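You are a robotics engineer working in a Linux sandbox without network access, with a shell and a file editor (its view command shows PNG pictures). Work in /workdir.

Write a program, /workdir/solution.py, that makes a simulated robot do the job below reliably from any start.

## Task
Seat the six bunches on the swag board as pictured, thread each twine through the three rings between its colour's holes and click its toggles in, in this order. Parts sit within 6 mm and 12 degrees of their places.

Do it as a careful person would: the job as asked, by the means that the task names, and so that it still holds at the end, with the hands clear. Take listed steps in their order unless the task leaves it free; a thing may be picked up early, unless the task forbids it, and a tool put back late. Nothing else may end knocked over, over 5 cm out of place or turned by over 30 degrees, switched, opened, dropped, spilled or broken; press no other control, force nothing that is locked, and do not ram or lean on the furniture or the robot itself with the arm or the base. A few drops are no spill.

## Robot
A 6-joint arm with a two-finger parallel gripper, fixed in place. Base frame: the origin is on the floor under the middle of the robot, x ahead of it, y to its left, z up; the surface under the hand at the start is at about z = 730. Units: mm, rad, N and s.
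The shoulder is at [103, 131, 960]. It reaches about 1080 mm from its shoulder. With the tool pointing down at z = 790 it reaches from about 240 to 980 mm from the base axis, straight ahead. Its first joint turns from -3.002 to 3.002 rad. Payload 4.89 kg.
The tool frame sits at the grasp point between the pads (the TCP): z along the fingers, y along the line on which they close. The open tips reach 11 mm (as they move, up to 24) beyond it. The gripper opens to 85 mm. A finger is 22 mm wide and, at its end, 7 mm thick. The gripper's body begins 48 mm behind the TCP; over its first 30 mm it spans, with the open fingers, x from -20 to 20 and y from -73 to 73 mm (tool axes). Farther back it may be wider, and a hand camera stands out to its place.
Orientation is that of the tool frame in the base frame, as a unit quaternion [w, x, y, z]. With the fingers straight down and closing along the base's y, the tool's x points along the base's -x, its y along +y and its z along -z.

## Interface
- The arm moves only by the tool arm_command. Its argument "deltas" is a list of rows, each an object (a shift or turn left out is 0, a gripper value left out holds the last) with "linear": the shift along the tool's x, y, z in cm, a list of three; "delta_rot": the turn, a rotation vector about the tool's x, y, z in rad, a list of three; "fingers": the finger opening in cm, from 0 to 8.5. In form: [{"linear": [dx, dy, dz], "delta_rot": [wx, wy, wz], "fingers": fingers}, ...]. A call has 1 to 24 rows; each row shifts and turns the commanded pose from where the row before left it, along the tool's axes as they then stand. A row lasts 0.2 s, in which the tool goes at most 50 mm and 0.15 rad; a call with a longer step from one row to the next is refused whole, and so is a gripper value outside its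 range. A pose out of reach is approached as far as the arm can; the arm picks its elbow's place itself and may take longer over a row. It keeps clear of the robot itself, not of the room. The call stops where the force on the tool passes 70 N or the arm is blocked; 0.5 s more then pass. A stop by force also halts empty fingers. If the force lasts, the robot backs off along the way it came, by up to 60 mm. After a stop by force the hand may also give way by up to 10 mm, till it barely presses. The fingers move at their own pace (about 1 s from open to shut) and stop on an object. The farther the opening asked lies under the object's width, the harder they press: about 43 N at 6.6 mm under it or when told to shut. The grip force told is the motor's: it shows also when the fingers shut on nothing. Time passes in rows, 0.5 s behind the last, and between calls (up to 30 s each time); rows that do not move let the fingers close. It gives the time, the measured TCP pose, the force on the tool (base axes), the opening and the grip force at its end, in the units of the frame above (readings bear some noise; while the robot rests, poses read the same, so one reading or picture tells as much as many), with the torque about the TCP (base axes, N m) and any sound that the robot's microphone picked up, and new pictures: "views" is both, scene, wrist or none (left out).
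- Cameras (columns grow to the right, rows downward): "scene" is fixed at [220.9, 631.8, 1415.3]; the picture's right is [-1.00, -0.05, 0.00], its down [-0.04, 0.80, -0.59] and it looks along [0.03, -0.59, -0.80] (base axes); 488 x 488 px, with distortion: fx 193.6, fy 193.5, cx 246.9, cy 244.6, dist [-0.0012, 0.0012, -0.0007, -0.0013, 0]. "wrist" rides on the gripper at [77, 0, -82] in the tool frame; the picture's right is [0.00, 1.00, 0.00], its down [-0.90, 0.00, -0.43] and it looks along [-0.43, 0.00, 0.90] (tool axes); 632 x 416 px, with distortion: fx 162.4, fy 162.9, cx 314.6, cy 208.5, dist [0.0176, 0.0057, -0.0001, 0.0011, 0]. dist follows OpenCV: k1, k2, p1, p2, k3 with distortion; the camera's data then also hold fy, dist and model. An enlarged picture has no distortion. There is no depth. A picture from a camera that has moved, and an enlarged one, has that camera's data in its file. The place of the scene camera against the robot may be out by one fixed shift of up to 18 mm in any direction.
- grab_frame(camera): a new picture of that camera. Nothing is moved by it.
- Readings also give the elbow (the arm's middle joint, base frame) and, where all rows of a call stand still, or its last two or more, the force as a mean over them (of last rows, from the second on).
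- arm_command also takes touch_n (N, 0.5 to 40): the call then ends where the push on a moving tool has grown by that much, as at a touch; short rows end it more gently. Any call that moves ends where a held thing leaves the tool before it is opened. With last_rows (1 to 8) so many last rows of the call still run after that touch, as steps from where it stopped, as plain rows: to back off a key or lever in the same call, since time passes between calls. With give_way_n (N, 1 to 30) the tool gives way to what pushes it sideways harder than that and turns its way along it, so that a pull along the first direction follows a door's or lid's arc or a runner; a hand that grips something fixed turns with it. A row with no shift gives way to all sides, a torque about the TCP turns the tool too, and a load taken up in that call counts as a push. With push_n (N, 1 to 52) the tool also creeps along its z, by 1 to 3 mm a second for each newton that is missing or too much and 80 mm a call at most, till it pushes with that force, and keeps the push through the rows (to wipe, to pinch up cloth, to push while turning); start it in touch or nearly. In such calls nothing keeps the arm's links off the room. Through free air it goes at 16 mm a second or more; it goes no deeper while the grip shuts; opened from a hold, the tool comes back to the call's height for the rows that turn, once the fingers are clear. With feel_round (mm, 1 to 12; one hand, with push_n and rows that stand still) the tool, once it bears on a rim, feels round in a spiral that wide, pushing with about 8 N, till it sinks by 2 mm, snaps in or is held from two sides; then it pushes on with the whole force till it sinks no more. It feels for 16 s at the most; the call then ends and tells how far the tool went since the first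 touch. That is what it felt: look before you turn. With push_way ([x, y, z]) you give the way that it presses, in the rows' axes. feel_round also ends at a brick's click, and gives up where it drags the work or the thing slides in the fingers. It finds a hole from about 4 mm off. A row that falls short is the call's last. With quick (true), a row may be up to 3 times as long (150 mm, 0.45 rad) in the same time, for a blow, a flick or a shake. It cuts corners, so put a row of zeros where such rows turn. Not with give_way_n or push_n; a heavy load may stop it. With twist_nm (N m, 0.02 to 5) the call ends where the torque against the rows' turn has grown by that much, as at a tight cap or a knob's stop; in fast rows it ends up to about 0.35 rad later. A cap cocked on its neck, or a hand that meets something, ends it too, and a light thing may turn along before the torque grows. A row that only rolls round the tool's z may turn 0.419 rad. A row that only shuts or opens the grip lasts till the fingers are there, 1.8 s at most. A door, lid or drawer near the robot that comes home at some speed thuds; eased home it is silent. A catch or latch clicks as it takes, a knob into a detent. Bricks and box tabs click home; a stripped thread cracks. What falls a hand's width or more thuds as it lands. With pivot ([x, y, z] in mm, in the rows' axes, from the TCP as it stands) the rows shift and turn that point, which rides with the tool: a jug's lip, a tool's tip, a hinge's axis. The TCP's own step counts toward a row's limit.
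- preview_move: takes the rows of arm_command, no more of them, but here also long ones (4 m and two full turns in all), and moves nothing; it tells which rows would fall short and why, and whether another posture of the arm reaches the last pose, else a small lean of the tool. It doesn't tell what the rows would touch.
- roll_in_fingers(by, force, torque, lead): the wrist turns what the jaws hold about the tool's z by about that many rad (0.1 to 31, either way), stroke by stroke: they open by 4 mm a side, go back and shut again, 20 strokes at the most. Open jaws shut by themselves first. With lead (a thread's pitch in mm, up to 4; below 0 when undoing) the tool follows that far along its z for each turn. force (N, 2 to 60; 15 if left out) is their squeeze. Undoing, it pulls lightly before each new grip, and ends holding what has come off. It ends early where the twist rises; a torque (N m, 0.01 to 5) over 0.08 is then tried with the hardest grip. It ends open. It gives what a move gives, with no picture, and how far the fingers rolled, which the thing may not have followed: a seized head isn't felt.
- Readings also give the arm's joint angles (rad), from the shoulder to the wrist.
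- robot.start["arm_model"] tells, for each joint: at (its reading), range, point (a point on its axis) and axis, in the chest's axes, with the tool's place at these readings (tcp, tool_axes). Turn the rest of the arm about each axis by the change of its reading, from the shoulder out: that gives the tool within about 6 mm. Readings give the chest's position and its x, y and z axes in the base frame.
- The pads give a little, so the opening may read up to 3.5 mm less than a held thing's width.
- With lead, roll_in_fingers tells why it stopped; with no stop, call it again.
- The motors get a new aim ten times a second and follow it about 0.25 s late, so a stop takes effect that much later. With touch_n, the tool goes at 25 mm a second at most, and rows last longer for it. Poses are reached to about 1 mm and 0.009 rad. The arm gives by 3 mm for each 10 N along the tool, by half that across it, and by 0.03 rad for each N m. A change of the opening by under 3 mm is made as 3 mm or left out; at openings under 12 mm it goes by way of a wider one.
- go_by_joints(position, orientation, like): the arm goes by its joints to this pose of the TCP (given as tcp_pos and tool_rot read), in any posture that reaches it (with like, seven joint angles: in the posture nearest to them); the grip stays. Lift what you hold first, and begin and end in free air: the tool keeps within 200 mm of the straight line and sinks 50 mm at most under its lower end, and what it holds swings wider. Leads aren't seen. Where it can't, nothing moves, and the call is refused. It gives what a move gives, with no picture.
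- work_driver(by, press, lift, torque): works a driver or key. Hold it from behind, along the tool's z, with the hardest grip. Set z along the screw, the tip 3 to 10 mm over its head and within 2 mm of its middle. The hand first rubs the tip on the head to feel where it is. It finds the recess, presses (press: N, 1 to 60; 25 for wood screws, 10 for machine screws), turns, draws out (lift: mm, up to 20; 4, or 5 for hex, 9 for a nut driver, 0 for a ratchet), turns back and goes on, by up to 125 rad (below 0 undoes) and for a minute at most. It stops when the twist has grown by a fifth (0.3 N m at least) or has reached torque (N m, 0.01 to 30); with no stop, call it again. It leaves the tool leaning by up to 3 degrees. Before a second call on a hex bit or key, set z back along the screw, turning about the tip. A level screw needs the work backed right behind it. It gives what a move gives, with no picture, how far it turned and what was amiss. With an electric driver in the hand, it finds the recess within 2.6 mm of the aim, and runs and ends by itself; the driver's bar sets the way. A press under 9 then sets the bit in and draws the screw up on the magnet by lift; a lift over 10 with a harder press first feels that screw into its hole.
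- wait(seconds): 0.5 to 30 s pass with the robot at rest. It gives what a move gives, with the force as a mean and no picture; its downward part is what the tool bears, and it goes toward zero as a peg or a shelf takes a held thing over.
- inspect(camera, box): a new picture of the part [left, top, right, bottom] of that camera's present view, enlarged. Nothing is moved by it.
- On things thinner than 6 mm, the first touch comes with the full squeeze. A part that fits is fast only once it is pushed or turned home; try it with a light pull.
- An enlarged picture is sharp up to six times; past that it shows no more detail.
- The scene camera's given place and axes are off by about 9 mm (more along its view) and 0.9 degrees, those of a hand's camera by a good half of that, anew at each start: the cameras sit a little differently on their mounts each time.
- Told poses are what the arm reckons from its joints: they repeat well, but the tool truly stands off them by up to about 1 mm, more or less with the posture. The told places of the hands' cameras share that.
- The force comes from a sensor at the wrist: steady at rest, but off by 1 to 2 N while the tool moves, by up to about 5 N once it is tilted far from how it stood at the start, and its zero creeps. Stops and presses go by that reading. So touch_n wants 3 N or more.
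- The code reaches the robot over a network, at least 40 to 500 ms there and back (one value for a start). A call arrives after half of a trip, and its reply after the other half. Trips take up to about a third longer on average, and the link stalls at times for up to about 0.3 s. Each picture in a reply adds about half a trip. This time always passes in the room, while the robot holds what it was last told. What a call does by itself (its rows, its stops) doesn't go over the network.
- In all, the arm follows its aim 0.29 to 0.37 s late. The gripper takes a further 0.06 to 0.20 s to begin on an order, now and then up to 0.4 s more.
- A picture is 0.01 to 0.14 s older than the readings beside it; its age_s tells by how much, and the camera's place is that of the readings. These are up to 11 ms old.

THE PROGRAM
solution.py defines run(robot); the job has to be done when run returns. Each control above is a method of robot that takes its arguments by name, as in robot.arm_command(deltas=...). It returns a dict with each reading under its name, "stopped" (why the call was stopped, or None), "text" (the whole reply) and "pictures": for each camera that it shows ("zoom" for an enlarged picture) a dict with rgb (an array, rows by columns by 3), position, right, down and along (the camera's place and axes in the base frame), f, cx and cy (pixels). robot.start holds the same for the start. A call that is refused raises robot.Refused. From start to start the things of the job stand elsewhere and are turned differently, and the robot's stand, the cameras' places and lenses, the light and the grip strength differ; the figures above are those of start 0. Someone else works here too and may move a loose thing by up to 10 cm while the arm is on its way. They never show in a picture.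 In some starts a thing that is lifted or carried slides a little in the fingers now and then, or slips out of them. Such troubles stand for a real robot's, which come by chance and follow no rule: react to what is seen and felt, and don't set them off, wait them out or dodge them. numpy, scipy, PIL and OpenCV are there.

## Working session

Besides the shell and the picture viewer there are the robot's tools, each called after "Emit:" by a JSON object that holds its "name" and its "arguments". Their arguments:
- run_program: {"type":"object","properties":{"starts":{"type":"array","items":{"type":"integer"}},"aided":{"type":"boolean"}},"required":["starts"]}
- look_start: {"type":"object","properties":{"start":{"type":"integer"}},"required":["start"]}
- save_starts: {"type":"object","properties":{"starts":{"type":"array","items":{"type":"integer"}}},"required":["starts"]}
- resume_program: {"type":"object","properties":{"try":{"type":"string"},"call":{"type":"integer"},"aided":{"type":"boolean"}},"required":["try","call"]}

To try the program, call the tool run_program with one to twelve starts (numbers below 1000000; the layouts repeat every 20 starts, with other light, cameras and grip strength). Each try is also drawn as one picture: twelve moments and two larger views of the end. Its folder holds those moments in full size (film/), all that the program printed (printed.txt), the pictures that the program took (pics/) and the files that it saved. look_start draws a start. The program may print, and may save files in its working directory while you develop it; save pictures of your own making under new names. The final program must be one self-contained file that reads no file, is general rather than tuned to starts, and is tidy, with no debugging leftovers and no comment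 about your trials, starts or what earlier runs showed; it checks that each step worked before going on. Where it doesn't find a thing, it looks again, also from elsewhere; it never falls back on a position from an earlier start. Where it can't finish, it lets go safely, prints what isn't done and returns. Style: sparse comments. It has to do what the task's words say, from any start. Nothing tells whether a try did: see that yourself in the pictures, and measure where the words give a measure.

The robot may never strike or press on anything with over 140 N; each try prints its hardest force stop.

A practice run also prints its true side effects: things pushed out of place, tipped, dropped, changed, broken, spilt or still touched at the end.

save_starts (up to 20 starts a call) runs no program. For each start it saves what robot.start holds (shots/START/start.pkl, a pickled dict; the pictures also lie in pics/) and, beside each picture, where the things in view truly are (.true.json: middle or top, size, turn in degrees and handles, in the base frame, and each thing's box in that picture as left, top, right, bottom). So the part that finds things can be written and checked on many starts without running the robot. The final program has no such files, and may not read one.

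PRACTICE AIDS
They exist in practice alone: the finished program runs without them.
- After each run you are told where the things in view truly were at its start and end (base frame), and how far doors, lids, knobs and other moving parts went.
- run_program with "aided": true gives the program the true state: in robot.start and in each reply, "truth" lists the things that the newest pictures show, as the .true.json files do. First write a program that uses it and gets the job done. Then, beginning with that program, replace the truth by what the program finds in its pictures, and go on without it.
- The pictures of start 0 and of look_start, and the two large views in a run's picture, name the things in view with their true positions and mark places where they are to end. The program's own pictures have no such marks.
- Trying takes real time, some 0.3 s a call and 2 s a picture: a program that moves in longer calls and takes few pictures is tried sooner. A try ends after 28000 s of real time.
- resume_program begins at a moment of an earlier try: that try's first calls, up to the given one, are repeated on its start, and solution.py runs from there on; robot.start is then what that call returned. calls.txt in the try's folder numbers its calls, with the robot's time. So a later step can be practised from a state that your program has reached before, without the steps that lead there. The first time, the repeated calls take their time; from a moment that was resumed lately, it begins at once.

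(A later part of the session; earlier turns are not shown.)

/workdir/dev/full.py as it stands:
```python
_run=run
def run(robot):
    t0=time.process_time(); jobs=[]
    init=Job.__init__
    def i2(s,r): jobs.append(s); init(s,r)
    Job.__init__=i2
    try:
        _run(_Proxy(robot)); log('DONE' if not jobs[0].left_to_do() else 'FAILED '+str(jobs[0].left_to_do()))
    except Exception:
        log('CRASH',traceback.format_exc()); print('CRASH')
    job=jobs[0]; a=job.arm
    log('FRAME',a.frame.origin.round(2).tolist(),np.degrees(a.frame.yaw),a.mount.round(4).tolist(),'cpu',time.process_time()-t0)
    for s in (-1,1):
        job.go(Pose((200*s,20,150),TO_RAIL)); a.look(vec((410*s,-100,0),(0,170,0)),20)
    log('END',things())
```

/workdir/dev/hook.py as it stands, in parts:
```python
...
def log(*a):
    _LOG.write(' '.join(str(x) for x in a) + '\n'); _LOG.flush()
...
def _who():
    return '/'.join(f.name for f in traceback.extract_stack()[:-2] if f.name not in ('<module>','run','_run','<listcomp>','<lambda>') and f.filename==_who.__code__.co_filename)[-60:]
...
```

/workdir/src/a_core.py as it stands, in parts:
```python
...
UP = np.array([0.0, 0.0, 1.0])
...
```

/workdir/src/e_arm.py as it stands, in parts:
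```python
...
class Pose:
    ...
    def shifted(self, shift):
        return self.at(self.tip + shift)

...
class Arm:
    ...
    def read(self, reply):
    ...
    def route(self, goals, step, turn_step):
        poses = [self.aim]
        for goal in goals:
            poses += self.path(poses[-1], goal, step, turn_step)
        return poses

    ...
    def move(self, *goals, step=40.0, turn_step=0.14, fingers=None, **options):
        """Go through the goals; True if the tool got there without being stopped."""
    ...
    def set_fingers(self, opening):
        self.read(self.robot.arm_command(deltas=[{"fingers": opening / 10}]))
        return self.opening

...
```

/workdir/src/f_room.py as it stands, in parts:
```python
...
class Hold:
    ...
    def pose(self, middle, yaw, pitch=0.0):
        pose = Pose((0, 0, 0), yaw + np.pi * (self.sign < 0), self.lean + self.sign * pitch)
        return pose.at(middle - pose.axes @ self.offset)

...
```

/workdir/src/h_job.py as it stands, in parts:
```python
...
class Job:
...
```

View /workdir/pics/a.png

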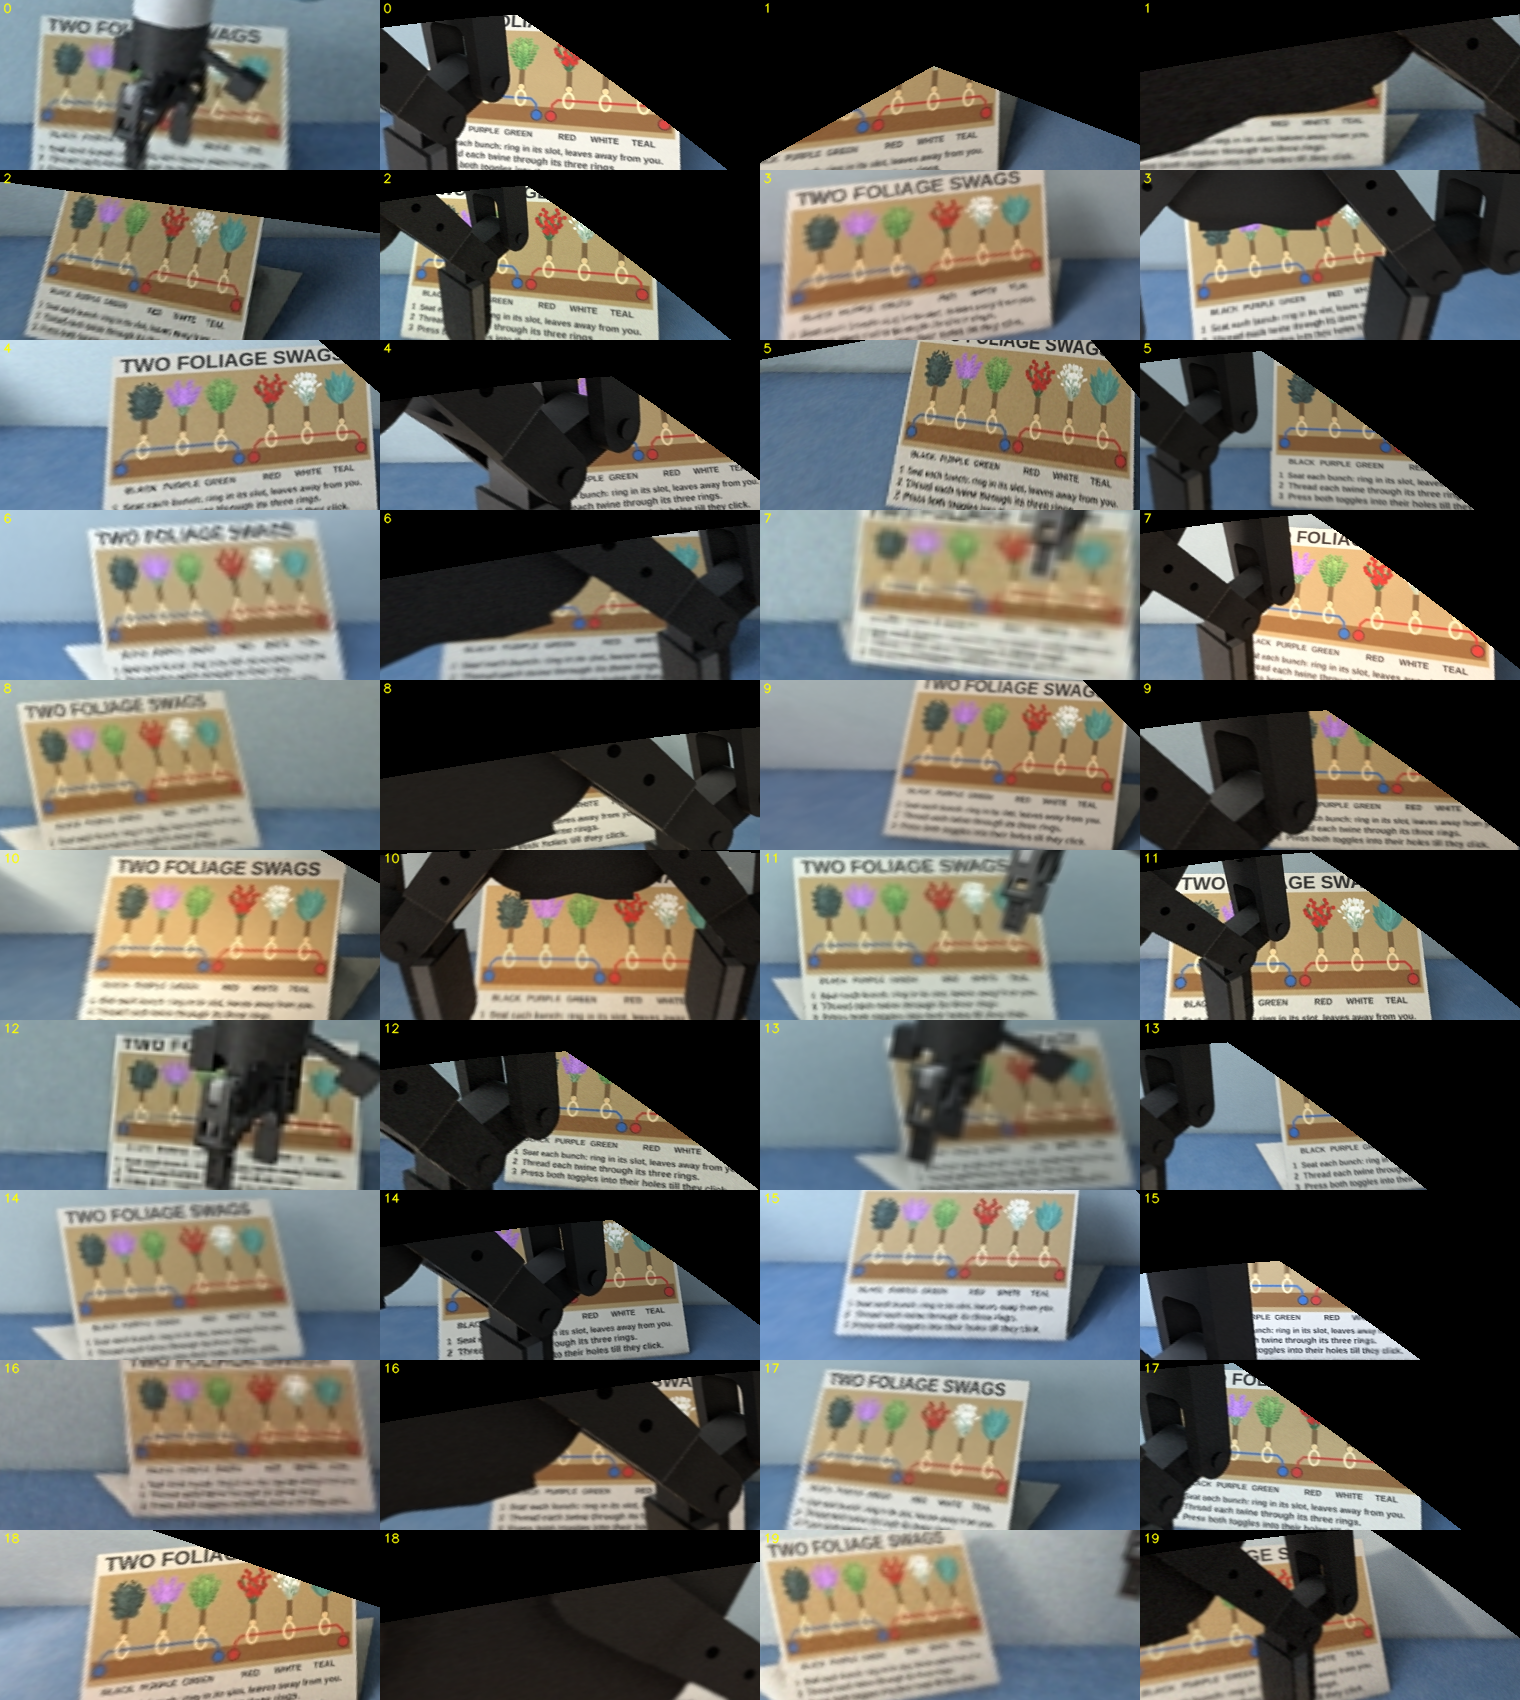

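```bash
cd /workdir && cat > dev/inj.py <<'E'
_carry=Job.carry
class _Inj: rng=None; p=0.06; left=6
def _carry2(s,*goals,**k):
    a=s.arm
    if _Inj.rng is None: _Inj.rng=np.random.default_rng(int(a.robot.start['pictures']['wrist']['rgb'].sum())+int(open('/workdir/dev/seed').read()))
    if a.opening>2 and _Inj.left>0 and 'touch_n' not in k and _Inj.rng.random()<_Inj.p:
        poses=a.route(list(map(a.in_range,goals)),6.0,0.06); i=int(_Inj.rng.integers(1,len(poses))); _Inj.left-=1
        sub=poses[1:i+1]; a.move(*(sub[::-1][::3][::-1]),step=20)
        log('DROP at',a.pose.tip,np.degrees(a.pose.angles),_who())
        a.set_fingers(a.opening+9); a.move(a.aim.shifted(8*UP)); a.set_fingers(0)
        return False
    return _carry(s,*goals,**k)
Job.carry=_carry2
E
cat dev/full.py >> dev/inj.py; echo 0 > dev/seed; dev/mk inj; sed -i 's/ lost \$(grep/ drop $(grep -c ^DROP $f) lost $(grep/' dev/sm
```

```text
(no output)
```

Emit:
{"name": "run_program", "arguments": {"starts": [22,23,30,34,36,21], "aided": true}}

```text
start 22: the program ran to its end; ended at 404 s after 262 calls; force stops 0; side effects: none; picture: runs/029_start22/film.png
truly, at the start (base frame, mm): ringed willow bunch middle [433.0, -472.0, 759.0], turned 45.0 degrees; ringed bud bunch middle [582.0, -323.0, 759.0], turned 45.0 degrees; ringed berry bunch middle [285.0, -621.0, 759.0], turned 45.0 degrees; ringed fern bunch middle [656.0, -249.0, 759.0], turned 45.0 degrees; ringed heather bunch middle [359.0, -546.0, 759.0], turned 45.0 degrees; ringed eucalyptus bunch middle [508.0, -398.0, 759.0], turned 45.0 degrees; red twine middle [145.0, -626.0, 743.0]; red toggle middle [228.0, -739.0, 747.0], turned 45.0 degrees; red toggle middle [259.0, -708.0, 747.0], turned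 45.0 degrees; blue twine middle [661.0, -109.0, 743.0]; blue toggle middle [775.0, -192.0, 747.0], turned 45.0 degrees; blue toggle middle [744.0, -223.0, 747.0], turned 45.0 degrees
truly, at the end (base frame, mm): ringed willow bunch middle [155.0, -509.0, 759.0], turned 45.0 degrees; ringed bud bunch middle [219.0, -446.0, 759.0], turned 45.0 degrees; ringed berry bunch middle [282.0, -382.0, 759.0], turned 45.0 degrees; ringed fern bunch middle [416.0, -247.0, 759.0], turned 45.0 degrees; ringed heather bunch middle [480.0, -184.0, 759.0], turned 45.0 degrees; ringed eucalyptus bunch middle [518.0, -244.0, 774.0], turned 44.0 degrees; red twine middle [145.0, -626.0, 743.0]; red toggle middle [228.0, -739.0, 747.0], turned 45.0 degrees; red toggle middle [259.0, -708.0, 747.0], turned 45.0 degrees; blue twine middle [661.0, -109.0, 743.0]; blue toggle middle [775.0, -192.0, 747.0], turned 45.0 degrees; blue toggle middle [744.0, -223.0, 747.0], turned 45.0 degrees; swag board middle [403.0, -368.0, 743.0], turned 45.0 degrees; swag leaflet middle [736.0, -586.0, 863.0], turned -144.0 degrees
Stopped: the black bunch was not found
Not done: seat the black bunch; thread the red twine; thread the blue twine; click in the outer red toggle; click in the inner red toggle; click in the inner blue toggle; click in the outer blue toggle

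start 23: the program ran to its end; ended at 1457 s after 793 calls; force stops 0; side effects: none; picture: runs/029_start23/film.png
truly, at the start (base frame, mm): ringed willow bunch middle [590.0, -78.0, 759.0], turned 90.0 degrees; ringed bud bunch middle [590.0, 132.0, 759.0], turned 90.0 degrees; ringed berry bunch middle [590.0, -288.0, 759.0], turned 90.0 degrees; ringed fern bunch middle [590.0, 238.0, 759.0], turned 90.0 degrees; ringed heather bunch middle [590.0, -182.0, 759.0], turned 90.0 degrees; ringed eucalyptus bunch middle [590.0, 28.0, 759.0], turned 90.0 degrees; red twine middle [495.0, -390.0, 743.0]; red toggle middle [633.0, -412.0, 747.0], turned 90.0 degrees; red toggle middle [633.0, -368.0, 747.0], turned 90.0 degrees; blue twine middle [495.0, 340.0, 743.0]; blue toggle middle [633.0, 362.0, 747.0], turned 90.0 degrees; blue toggle middle [633.0, 318.0, 747.0], turned 90.0 degrees; swag board middle [495.0, -25.0, 743.0], turned 90.0 degrees; swag leaflet middle [903.0, 13.0, 863.0], turned -79.0 degrees
truly, at the end (base frame, mm): ringed willow bunch middle [420.0, -300.0, 759.0], turned 90.0 degrees; ringed bud bunch middle [419.0, -210.0, 759.0], turned 90.0 degrees; ringed berry bunch middle [418.0, -119.0, 759.0], turned 90.0 degrees; ringed fern bunch middle [416.0, 71.0, 759.0], turned 90.0 degrees; ringed heather bunch middle [420.0, 160.0, 759.0], turned 90.0 degrees; ringed eucalyptus bunch middle [420.0, 250.0, 759.0], turned 91.0 degrees; red twine middle [366.0, -243.0, 757.0]; red toggle middle [336.0, -370.0, 767.0], turned -90.0 degrees; red toggle middle [336.0, -53.0, 767.0], turned -145.0 degrees; blue twine middle [363.0, 203.0, 756.0]; blue toggle middle [336.0, 320.0, 767.0], turned -90.0 degrees;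 blue toggle middle [336.0, 3.0, 767.0], turned 59.0 degrees; swag board middle [495.0, -25.0, 743.0], turned 90.0 degrees
Done: six bunches seated, two twines threaded, four toggles in.

start 30: the program ran to its end; ended at 1074 s after 676 calls; force stops 0; side effects: none; picture: runs/029_start30/film.png
truly, at the start (base frame, mm): ringed willow bunch middle [590.0, 72.0, 759.0], turned 90.0 degrees; ringed bud bunch middle [590.0, 282.0, 759.0], turned 90.0 degrees; ringed berry bunch middle [590.0, -138.0, 759.0], turned 90.0 degrees; ringed fern bunch middle [590.0, 388.0, 759.0], turned 90.0 degrees; ringed heather bunch middle [590.0, -32.0, 759.0], turned 90.0 degrees; ringed eucalyptus bunch middle [590.0, 178.0, 759.0], turned 90.0 degrees; red twine middle [495.0, -240.0, 743.0]; red toggle middle [633.0, -262.0, 747.0], turned 90.0 degrees; red toggle middle [633.0, -218.0, 747.0], turned 90.0 degrees; blue twine middle [495.0, 490.0, 743.0]; blue toggle middle [633.0, 512.0, 747.0], turned 90.0 degrees; blue toggle middle [633.0, 468.0, 747.0], turned 90.0 degrees; swag board middle [495.0, 125.0, 743.0], turned 90.0 degrees; swag leaflet middle [868.0, 55.0, 863.0], turned -91.0 degrees
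truly, at the end (base frame, mm): ringed willow bunch middle [416.0, -150.0, 759.0], turned 90.0 degrees; ringed bud bunch middle [421.0, -60.0, 759.0], turned 90.0 degrees; ringed berry bunch middle [420.0, 30.0, 759.0], turned 90.0 degrees; ringed fern bunch middle [419.0, 219.0, 759.0], turned 90.0 degrees; ringed heather bunch middle [420.0, 310.0, 759.0], turned 90.0 degrees; ringed eucalyptus bunch middle [421.0, 400.0, 759.0], turned 90.0 degrees; red twine middle [368.0, -88.0, 756.0]; red toggle middle [336.0, -220.0, 767.0], turned -66.0 degrees; red toggle middle [336.0, 97.0, 767.0], turned 155.0 degrees; blue twine middle [368.0, 347.0, 756.0]; blue toggle middle [336.0, 470.0, 767.0], turned -90.0 degrees; blue toggle middle [336.0, 153.0, 767.0], turned 0.0 degrees; swag board middle [495.0, 125.0, 743.0], turned 90.0 degrees
Done: six bunches seated, two twines threaded, four toggles in.

start 34: the program ran to its end; ended at 807 s after 469 calls; force stops 0; side effects: none; picture: runs/029_start34/film.png
truly, at the start (base frame, mm): ringed willow bunch middle [469.0, -507.0, 759.0], turned 45.0 degrees; ringed bud bunch middle [617.0, -359.0, 759.0], turned 45.0 degrees; ringed berry bunch middle [320.0, -656.0, 759.0], turned 45.0 degrees; ringed fern bunch middle [691.0, -284.0, 759.0], turned 45.0 degrees; ringed heather bunch middle [395.0, -582.0, 759.0], turned 45.0 degrees; ringed eucalyptus bunch middle [543.0, -433.0, 759.0], turned 45.0 degrees; red twine middle [180.0, -661.0, 743.0]; red toggle middle [263.0, -774.0, 747.0], turned 45.0 degrees; red toggle middle [294.0, -743.0, 747.0], turned 45.0 degrees; blue twine middle [696.0, -145.0, 743.0]; blue toggle middle [810.0, -227.0, 747.0], turned 45.0 degrees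; blue toggle middle [779.0, -258.0, 747.0], turned 45.0 degrees
truly, at the end (base frame, mm): ringed willow bunch middle [188.0, -542.0, 759.0], turned 44.0 degrees; ringed bud bunch middle [254.0, -481.0, 759.0], turned 45.0 degrees; ringed berry bunch middle [318.0, -418.0, 759.0], turned 45.0 degrees; ringed fern bunch middle [452.0, -283.0, 759.0], turned 45.0 degrees; ringed heather bunch middle [515.0, -218.0, 759.0], turned 45.0 degrees; ringed eucalyptus bunch middle [579.0, -155.0, 759.0], turned 45.0 degrees; red twine middle [203.0, -540.0, 747.0]; red toggle middle [254.0, -762.0, 747.0], turned 32.0 degrees; red toggle middle [289.0, -325.0, 763.0], turned -175.0 degrees; blue twine middle [670.0, -119.0, 743.0]; blue toggle middle [810.0, -227.0, 747.0], turned 45.0 degrees; blue toggle middle [545.0, -114.0, 753.0], turned -46.0 degrees; swag board middle [439.0, -403.0, 743.0], turned 45.0 degrees
Stopped: the blue twine would not go through the ring of the black bunch
Not done: thread the blue twine; click in the outer red toggle; click in the inner red toggle; click in the inner blue toggle; click in the outer blue toggle

start 36: the program ran to its end; ended at 1095 s after 706 calls; force stops 0; side effects: none; picture: runs/029_start36/film.png
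truly, at the start (base frame, mm): ringed willow bunch middle [575.0, -401.0, 759.0], turned 45.0 degrees; ringed bud bunch middle [723.0, -253.0, 759.0], turned 45.0 degrees; ringed berry bunch middle [464.0, -579.0, 759.0], turned -125.0 degrees; ringed fern bunch middle [797.0, -178.0, 759.0], turned 45.0 degrees; ringed heather bunch middle [501.0, -475.0, 759.0], turned 45.0 degrees; ringed eucalyptus bunch middle [649.0, -327.0, 759.0], turned 45.0 degrees; red twine middle [287.0, -555.0, 743.0]; red toggle middle [369.0, -668.0, 747.0], turned 45.0 degrees; red toggle middle [400.0, -637.0, 747.0], turned 45.0 degrees; blue twine middle [802.0, -38.0, 743.0]; blue toggle middle [916.0, -121.0, 747.0], turned 45.0 degrees; blue toggle middle [885.0, -152.0, 747.0], turned 45.0 degrees; swag board middle [545.0, -297.0, 743.0], turned 45.0 degrees
truly, at the end (base frame, mm): ringed willow bunch middle [294.0, -435.0, 759.0], turned 45.0 degrees; ringed bud bunch middle [358.0, -372.0, 759.0], turned 45.0 degrees; ringed berry bunch middle [422.0, -310.0, 759.0], turned 45.0 degrees; ringed fern bunch middle [557.0, -175.0, 759.0], turned 45.0 degrees; ringed heather bunch middle [621.0, -113.0, 759.0], turned 45.0 degrees; ringed eucalyptus bunch middle [685.0, -48.0, 759.0], turned 46.0 degrees; red twine middle [290.0, -360.0, 755.0]; red toggle middle [188.0, -429.0, 767.0], turned 145.0 degrees; red toggle middle [412.0, -204.0, 767.0], turned 50.0 degrees; blue twine middle [610.0, -44.0, 756.0]; blue toggle middle [676.0, 60.0, 767.0], turned -133.0 degrees; blue toggle middle [452.0, -165.0, 767.0], turned -46.0 degrees; swag board middle [545.0, -297.0, 743.0], turned 45.0 degrees
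Done: six bunches seated, two twines threaded, four toggles in.

start 21: the program ran to its end; ended at 312 s after 191 calls; force stops 0; side effects: none; picture: runs/029_start21/film.png
truly, at the start (base frame, mm): ringed willow bunch middle [610.0, -508.0, 759.0], turned 45.0 degrees; ringed bud bunch middle [759.0, -359.0, 759.0], turned 45.0 degrees; ringed berry bunch middle [462.0, -656.0, 759.0], turned 45.0 degrees; ringed fern bunch middle [833.0, -285.0, 759.0], turned 45.0 degrees; ringed heather bunch middle [536.0, -582.0, 759.0], turned 45.0 degrees; ringed eucalyptus bunch middle [684.0, -433.0, 759.0], turned 45.0 degrees; red twine middle [322.0, -661.0, 743.0]; red toggle middle [404.0, -775.0, 747.0], turned 45.0 degrees; red toggle middle [435.0, -744.0, 747.0], turned 45.0 degrees; blue twine middle [838.0, -145.0, 743.0]; blue toggle middle [951.0, -227.0, 747.0], turned 45.0 degrees; blue toggle middle [920.0, -258.0, 747.0], turned 45.0 degrees
truly, at the end (base frame, mm): ringed willow bunch middle [332.0, -545.0, 759.0], turned 45.0 degrees; ringed bud bunch middle [395.0, -481.0, 759.0], turned 45.0 degrees; ringed berry bunch middle [462.0, -505.0, 764.0], turned 52.0 degrees; ringed fern bunch middle [833.0, -285.0, 759.0], turned 45.0 degrees; ringed heather bunch middle [536.0, -581.0, 759.0], turned 43.0 degrees; ringed eucalyptus bunch middle [684.0, -433.0, 759.0], turned 45.0 degrees; red twine middle [322.0, -661.0, 743.0]; red toggle middle [404.0, -775.0, 747.0], turned 45.0 degrees; red toggle middle [435.0, -744.0, 747.0], turned 45.0 degrees; blue twine middle [838.0, -145.0, 743.0]; blue toggle middle [951.0, -227.0, 747.0], turned 45.0 degrees; blue toggle middle [920.0, -258.0, 747.0], turned 45.0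 degrees; swag board middle [580.0, -403.0, 743.0], turned 45.0 degrees; swag leaflet middle [948.0, -596.0, 863.0], turned -129.0 degrees
Stopped: the red bunch would not go into its seat
Not done: seat the red bunch; seat the green bunch; seat the purple bunch; seat the black bunch; thread the red twine; thread the blue twine; click in the outer red toggle; click in the inner red toggle; click in the inner blue toggle; click in the outer blue toggle
```

```bash
cd /workdir; dev/sm 029; grep -h 'twine_runs_through =' runs/029_*/log.txt | awk '{print $5}' | sort | uniq -c
```

```text
029_start21: FAILED ['seat the red bunch', 'seat the green bunch', 'seat the purple bunch', 'seat the black bunch', 'thread the red twine', 'thread the blue twine', 'click in the outer red toggle', 'click in the inner red toggle', 'click in the inner blue toggle', 'click in the outer blue toggle'] | seats 9 feed 0 draw 0 fetch 0 tow 0 roll 0 line 0 ins 0 press 0 snap 0 miss 5 drop 2 lost 0 short 0 cannot 0 cpu 29
029_start22: FAILED ['seat the black bunch', 'thread the red twine', 'thread the blue twine', 'click in the outer red toggle', 'click in the inner red toggle', 'click in the inner blue toggle', 'click in the outer blue toggle'] | seats 9 feed 0 draw 0 fetch 0 tow 0 roll 0 line 0 ins 0 press 0 snap 0 miss 0 drop 1 lost 3 short 0 cannot 0 cpu 42
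029_start23: DONE | seats 6 feed 9 draw 7 fetch 13 tow 8 roll 8 line 1 ins 4 press 0 snap 4 miss 1 drop 6 lost 0 short 1 cannot 8 cpu 109
029_start30: DONE | seats 8 feed 8 draw 6 fetch 2 tow 1 roll 1 line 0 ins 4 press 0 snap 4 miss 0 drop 5 lost 0 short 0 cannot 3 cpu 77
029_start34: FAILED ['thread the blue twine', 'click in the outer red toggle', 'click in the inner red toggle', 'click in the inner blue toggle', 'click in the outer blue toggle'] | seats 7 feed 4 draw 42 fetch 0 tow 96 roll 48 line 48 ins 0 press 0 snap 0 miss 1 drop 2 lost 0 short 0 cannot 0 cpu 195
029_start36: DONE | seats 7 feed 6 draw 6 fetch 10 tow 0 roll 3 line 3 ins 4 press 0 snap 4 miss 0 drop 4 lost 3 short 1 cannot 4 cpu 92
     39 True
```

```bash
cd /workdir && cat > dev/f <<'E'
#!/bin/bash
sed -e 's/array//g; s/  */ /g; s/stopped in row/row/; s/the force on the tool changed by as much as was aske\?/touch/; s/ toggle err/ e/; s/measure_toggle/mt/; s/\] \[-\?[0-9. ]*\] r.*$/]/; s/the held thing left the tool.*/LOST/' | grep -v -E 'best_grip = None|twine_runs.*True|CANNOT|(feed|insert) = True$|(tow|roll_over|line_up) = ' | cut -c1-${1:-150}
E
chmod +x dev/f; for s in 21 22; do echo == $s; awk '/^DROP/{p=1} p' runs/029_start$s/log.txt | grep -E '^[^#]|STOP|fingers 0' | dev/f | tail -32; done; awk '/thread blue/{p=1} p' runs/029_start34/log.txt | grep -E '^[^#]|STOP|fingers 0' | dev/f | head -20
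```

```text
== 21
<< #101 measure_bunch = None
>> #101 find_bunch red
>> #105 survey
<< #115 measure_bunch = None
<< #123 measure_bunch = None
>> #123 survey -0.00
<< #133 measure_bunch = None
>> #140 survey -40.00
<< #150 measure_bunch = [-178.9 48.4 3.5] r22 p17.8 y105.0 s0.51 | bud err [ 17.7 -73. -29.4] 0 0
<< #150 find_bunch = [-178.9 48.4 3.5] r22 p17.8 y105.0 s0.51 | bud err [ 17.7 -73. -29.4] 0 0
>> #150 place_bunch red [-178.9 48.4 3.5] r22 p17.8 y105.0 s0.51
#153 move [-178.2 48.6 5.4] [105. -0. 22.] err [3.9 1.1 9.9] F [ 1.8 -0.8 0.2] o 26.0 STOP row 10: touch 256.4
<< #154 take = None
<< #158 measure_bunch = [-182.2 41. -2. ] r30 p37.4 y89.5 s0.54 | bud err [ 1.2 -73.9 -50.6] 0 0
>> #158 place_bunch red [-182.2 41. -2. ] r30 p37.4 y89.5 s0.54
#161 move [-181.2 41. -0.3] [90. -0. 30.] err [13.4 -0.3 23.2] F [ 0.9 -0.6 -0.6] o 26.0 STOP row 9: touch 268.1
<< #162 take = None
<< #166 measure_bunch = [-182.2 36.9 0. ] r27 p38.7 y96.0 s0.55 | bud err [ 5.7 -77.1 -49.5] 0 0
>> #166 place_bunch red [-182.2 36.9 0. ] r27 p38.7 y96.0 s0.55
#169 move [-181.4 37. 1.8] [96. 0. 27.] err [ 9. 0.4 17.1] F [ 1.8 -0.7 0.4] o 26.0 STOP row 9: touch 280.1
<< #170 take = None
<< #174 measure_bunch = [-179.1 38.8 -5.6] r31 p49.2 y86.6 s0.58 | bud err [ 3.4 -69.5 -61.9] 0 0
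>> #174 place_bunch red [-179.1 38.8 -5.6] r31 p49.2 y86.6 s0.58
#177 move [-178.1 38.7 -3.9] [87. -0. 31.] err [19.3 -0.7 31.8] F [ 1.1 -0.8 -1.7] o 26.0 STOP row 7: touch 291.7
<< #178 take = None
<< #182 measure_bunch = [-178.9 37.4 -5.1] r34 p54.8 y79.9 s0.58 | bud err [ 0.4 -66.5 -64.6] 0 0
>> #182 place_bunch red [-178.9 37.4 -5.1] r34 p54.8 y79.9 s0.58
#185 move [-177.8 37.2 -3.4] [80. -0. 34.] err [22.3 -4. 34.5] F [ 1.1 -0.9 0.7] o 25.5 STOP row 7: touch 302.9
<< #186 take = None
FAILED ['seat the red bunch', 'seat the green bunch', 'seat the purple bunch', 'seat the black bunch', 'thread the red twine', 'thread the blue twine'
FRAME [578.24, -403.45, 741.88] 44.934914376567015 [-0.2952, 2.011, -0.9646, -0.0022, -0.0044, 0.0058] cpu 29.585529373
END [('willow', ([-274.3, 73.7, 17.1]), 0, 0), ('bud', ([-184.5, 74.5, 17.1]), 0, 0), ('berry', ([-154. , 10.2, 22.1]), 7, 70), ('fern', ([264. , -96.
== 22
DROP at [ 95.3 -10.2 65.7] [90. 0. 0.] work/seat_all/g/seat/g/place_bunch
#169 fingers 0 0.0 35.9 F [-0.1 0.1 -0.3]
<< #175 measure_bunch = None
>> #175 find_bunch black
<< #181 measure_bunch = [91.5 -5.2 20.2] r-0 p0.7 y91.6 s0.79 | eucalyptus err [-0.4 0.9 1.7] 2 1
<< #181 find_bunch = [91.5 -5.2 20.2] r-0 p0.7 y91.6 s0.79 | eucalyptus err [-0.4 0.9 1.7] 2 1
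>> #181 place_bunch black [91.5 -5.2 20.2] r-0 p0.7 y91.6 s0.79
#185 fingers 0 4.9 42.5 F [ 0.1 -0.4 0. ]
<< #185 take = Hold([-0.3 -0. 1.8],-1)
#187 move [275. 128.3 65.6] [90. -1. 0.] err [-15. -9.7 -1. ] F [-0.4 -0.1 -0.4] o 0.0 STOP row 8: LOST
<< #193 measure_bunch = None
>> #193 find_bunch black
<< #199 measure_bunch = None
<< #205 measure_bunch = None
>> #205 survey
<< #215 measure_bunch = None
<< #221 measure_bunch = None
>> #221 survey -0.00
<< #231 measure_bunch = None
<< #237 measure_bunch = None
>> #237 survey -40.00
<< #247 measure_bunch = None
<< #253 measure_bunch = None
>> #253 survey -80.00
FAILED ['seat the black bunch', 'thread the red twine', 'thread the blue twine', 'click in the outer red toggle', 'click in the inner red toggle', 'cl
FRAME [402.14, -368.08, 742.06] 45.0096483194396 [-0.122, -2.116, -5.7004, -0.0019, -0.0024, 0.0024] cpu 42.424649748
END [('willow', ([-274.4, 75.2, 16.9]), 0, 0), ('bud', ([-184.6, 74.4, 16.9]), 0, 0), ('berry', ([-94.8, 75.1, 16.9]), 0, 0), ('fern', ([95.4, 75.8, 1
>> #287 thread blue
<< #291 mt = [ 342.9 -134.1 6.5] r0 p0.0 y-90.0 s0.95 | blue e [-0.7 0.6 1.3] 0 90
>> #292 feed 2 [ 342.9 -134.1 6.5] r0 p0.0 y-90.0 s0.95 Pose([ 342.9 -123.6 2.8],[270. 0. 0.]) [275.1 128. 17.5] r0 p-0.3 y90.2 s0.76
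#296 fingers 0 14.8 29.5 F [-0.1 0.4 0.9]
<< #296 take = Hold([10.3 -0. -2.9],-0)
<< #305 mt = [279.7 129.5 11. ] r-8 p16.2 y-178.1 s0.95 | blue e [ 0.7 -0.2 0.1] -76 104
>> #305 draw 2 [279.7 129.5 11. ] r-8 p16.2 y-178.1 s0.95 [275.1 128. 17.5] r0 p-0.3 y90.2 s0.76 0.20
<< #306 best_grip = [Pose([251.7 130.5 14.6],[174.8 5.6 -23. ]), pin, 12.00]
#310 fingers 0 0.0 24.1 F [-0.8 -0.1 1.3]
<< #312 take = None
<< #316 mt = [283.1 124.8 10.4] r1 p25.9 y138.4 s0.96 | blue e [-0.2 -0.6 1.2] -91 115
>> #316 draw 2 [283.1 124.8 10.4] r1 p25.9 y138.4 s0.96 [275.1 128. 17.5] r0 p-0.3 y90.2 s0.76 0.20
>> #316 tow 2 [283.1 124.8 10.4] r1 p25.9 y138.4 s0.96 35.91
>> #316 roll_over 2 [283.1 124.8 10.4] r1 p25.9 y138.4 s0.96 [277.6 129.7 13.9]
>> #316 line_up 2 [283.1 124.8 10.4] r1 p25.9 y138.4 s0.96
>> #316 tow 2 [283.1 124.8 10.4] r1 p25.9 y138.4 s0.96 20
<< #320 mt = [282.6 124.7 10.4] r6 p26.0 y137.8 s0.96 | blue e [-0.7 -0.7 1.2] -91 115
>> #320 draw 2 [282.6 124.7 10.4] r6 p26.0 y137.8 s0.96 [275.1 128. 17.5] r0 p-0.3 y90.2 s0.76 -1.00
>> #320 tow 2 [282.6 124.7 10.4] r6 p26.0 y137.8 s0.96 36.41
>> #320 roll_over 2 [282.6 124.7 10.4] r6 p26.0 y137.8 s0.96 [277.2 129.7 14. ]
```

```bash
cd /workdir && ls && wc -l src/*.py && ls dev && cat dev/mk && cat dev/inj.py && cat dev/full.py
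```

```text
dev
pics
runs
shots
solution.py
src
start0
  185 src/a_core.py
  110 src/b_board.py
  150 src/c_bunch.py
  163 src/d_toggle.py
  186 src/e_arm.py
  118 src/f_room.py
   48 src/g_locate.py
  639 src/h_job.py
 1599 total
args.json
base.py
base2.py
cal0.py
data.py
e1.py
e10.py
e11.py
e2.py
e3.py
e4.py
e5.py
e6.py
e7.py
e8.py
e9.py
f
full.py
hook.py
hook2.py
inj.py
lg
meas.py
meas2.py
mk
mont.py
res.py
seed
sh.py
sm
st.py
t_b2.py
t_board.py
t_bunch.py
t_col.py
t_grip.py
t_tog.py
t_tog2.py
t_x.py
x3.npy
#!/bin/bash
cd /workdir; cat src/[a-h]_*.py dev/hook.py dev/hook2.py dev/res.py dev/${1:-full}.py > solution.py; python3 -m pyflakes solution.py 2>/dev/null | head; python3 -c "import ast;ast.parse(open('solution.py').read())"
_carry=Job.carry
class _Inj: rng=None; p=0.06; left=6
def _carry2(s,*goals,**k):
    a=s.arm
    if _Inj.rng is None: _Inj.rng=np.random.default_rng(int(a.robot.start['pictures']['wrist']['rgb'].sum())+int(open('/workdir/dev/seed').read()))
    if a.opening>2 and _Inj.left>0 and 'touch_n' not in k and _Inj.rng.random()<_Inj.p:
        poses=a.route(list(map(a.in_range,goals)),6.0,0.06); i=int(_Inj.rng.integers(1,len(poses))); _Inj.left-=1
        sub=poses[1:i+1]; a.move(*(sub[::-1][::3][::-1]),step=20)
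        log('DROP at',a.pose.tip,np.degrees(a.pose.angles),_who())
        a.set_fingers(a.opening+9); a.move(a.aim.shifted(8*UP)); a.set_fingers(0)
        return False
    return _carry(s,*goals,**k)
Job.carry=_carry2
_run=run
def run(robot):
    t0=time.process_time(); jobs=[]
    init=Job.__init__
    def i2(s,r): jobs.append(s); init(s,r)
    Job.__init__=i2
    try:
        _run(_Proxy(robot)); log('DONE' if not jobs[0].left_to_do() else 'FAILED '+str(jobs[0].left_to_do()))
    except Exception:
        log('CRASH',traceback.format_exc()); print('CRASH')
    job=jobs[0]; a=job.arm
    log('FRAME',a.frame.origin.round(2).tolist(),np.degrees(a.frame.yaw),a.mount.round(4).tolist(),'cpu',time.process_time()-t0)
    for s in (-1,1):
        job.go(Pose((200*s,20,150),TO_RAIL)); a.look(vec((410*s,-100,0),(0,170,0)),20)
    log('END',things())
_run=run
def run(robot):
    t0=time.process_time(); jobs=[]
    init=Job.__init__
    def i2(s,r): jobs.append(s); init(s,r)
    Job.__init__=i2
    try:
        _run(_Proxy(robot)); log('DONE' if not jobs[0].left_to_do() else 'FAILED '+str(jobs[0].left_to_do()))
    except Exception:
        log('CRASH',traceback.format_exc()); print('CRASH')
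    job=jobs[0]; a=job.arm
    log('FRAME',a.frame.origin.round(2).tolist(),np.degrees(a.frame.yaw),a.mount.round(4).tolist(),'cpu',time.process_time()-t0)
    for s in (-1,1):
        job.go(Pose((200*s,20,150),TO_RAIL)); a.look(vec((410*s,-100,0),(0,170,0)),20)
    log('END',things())
```

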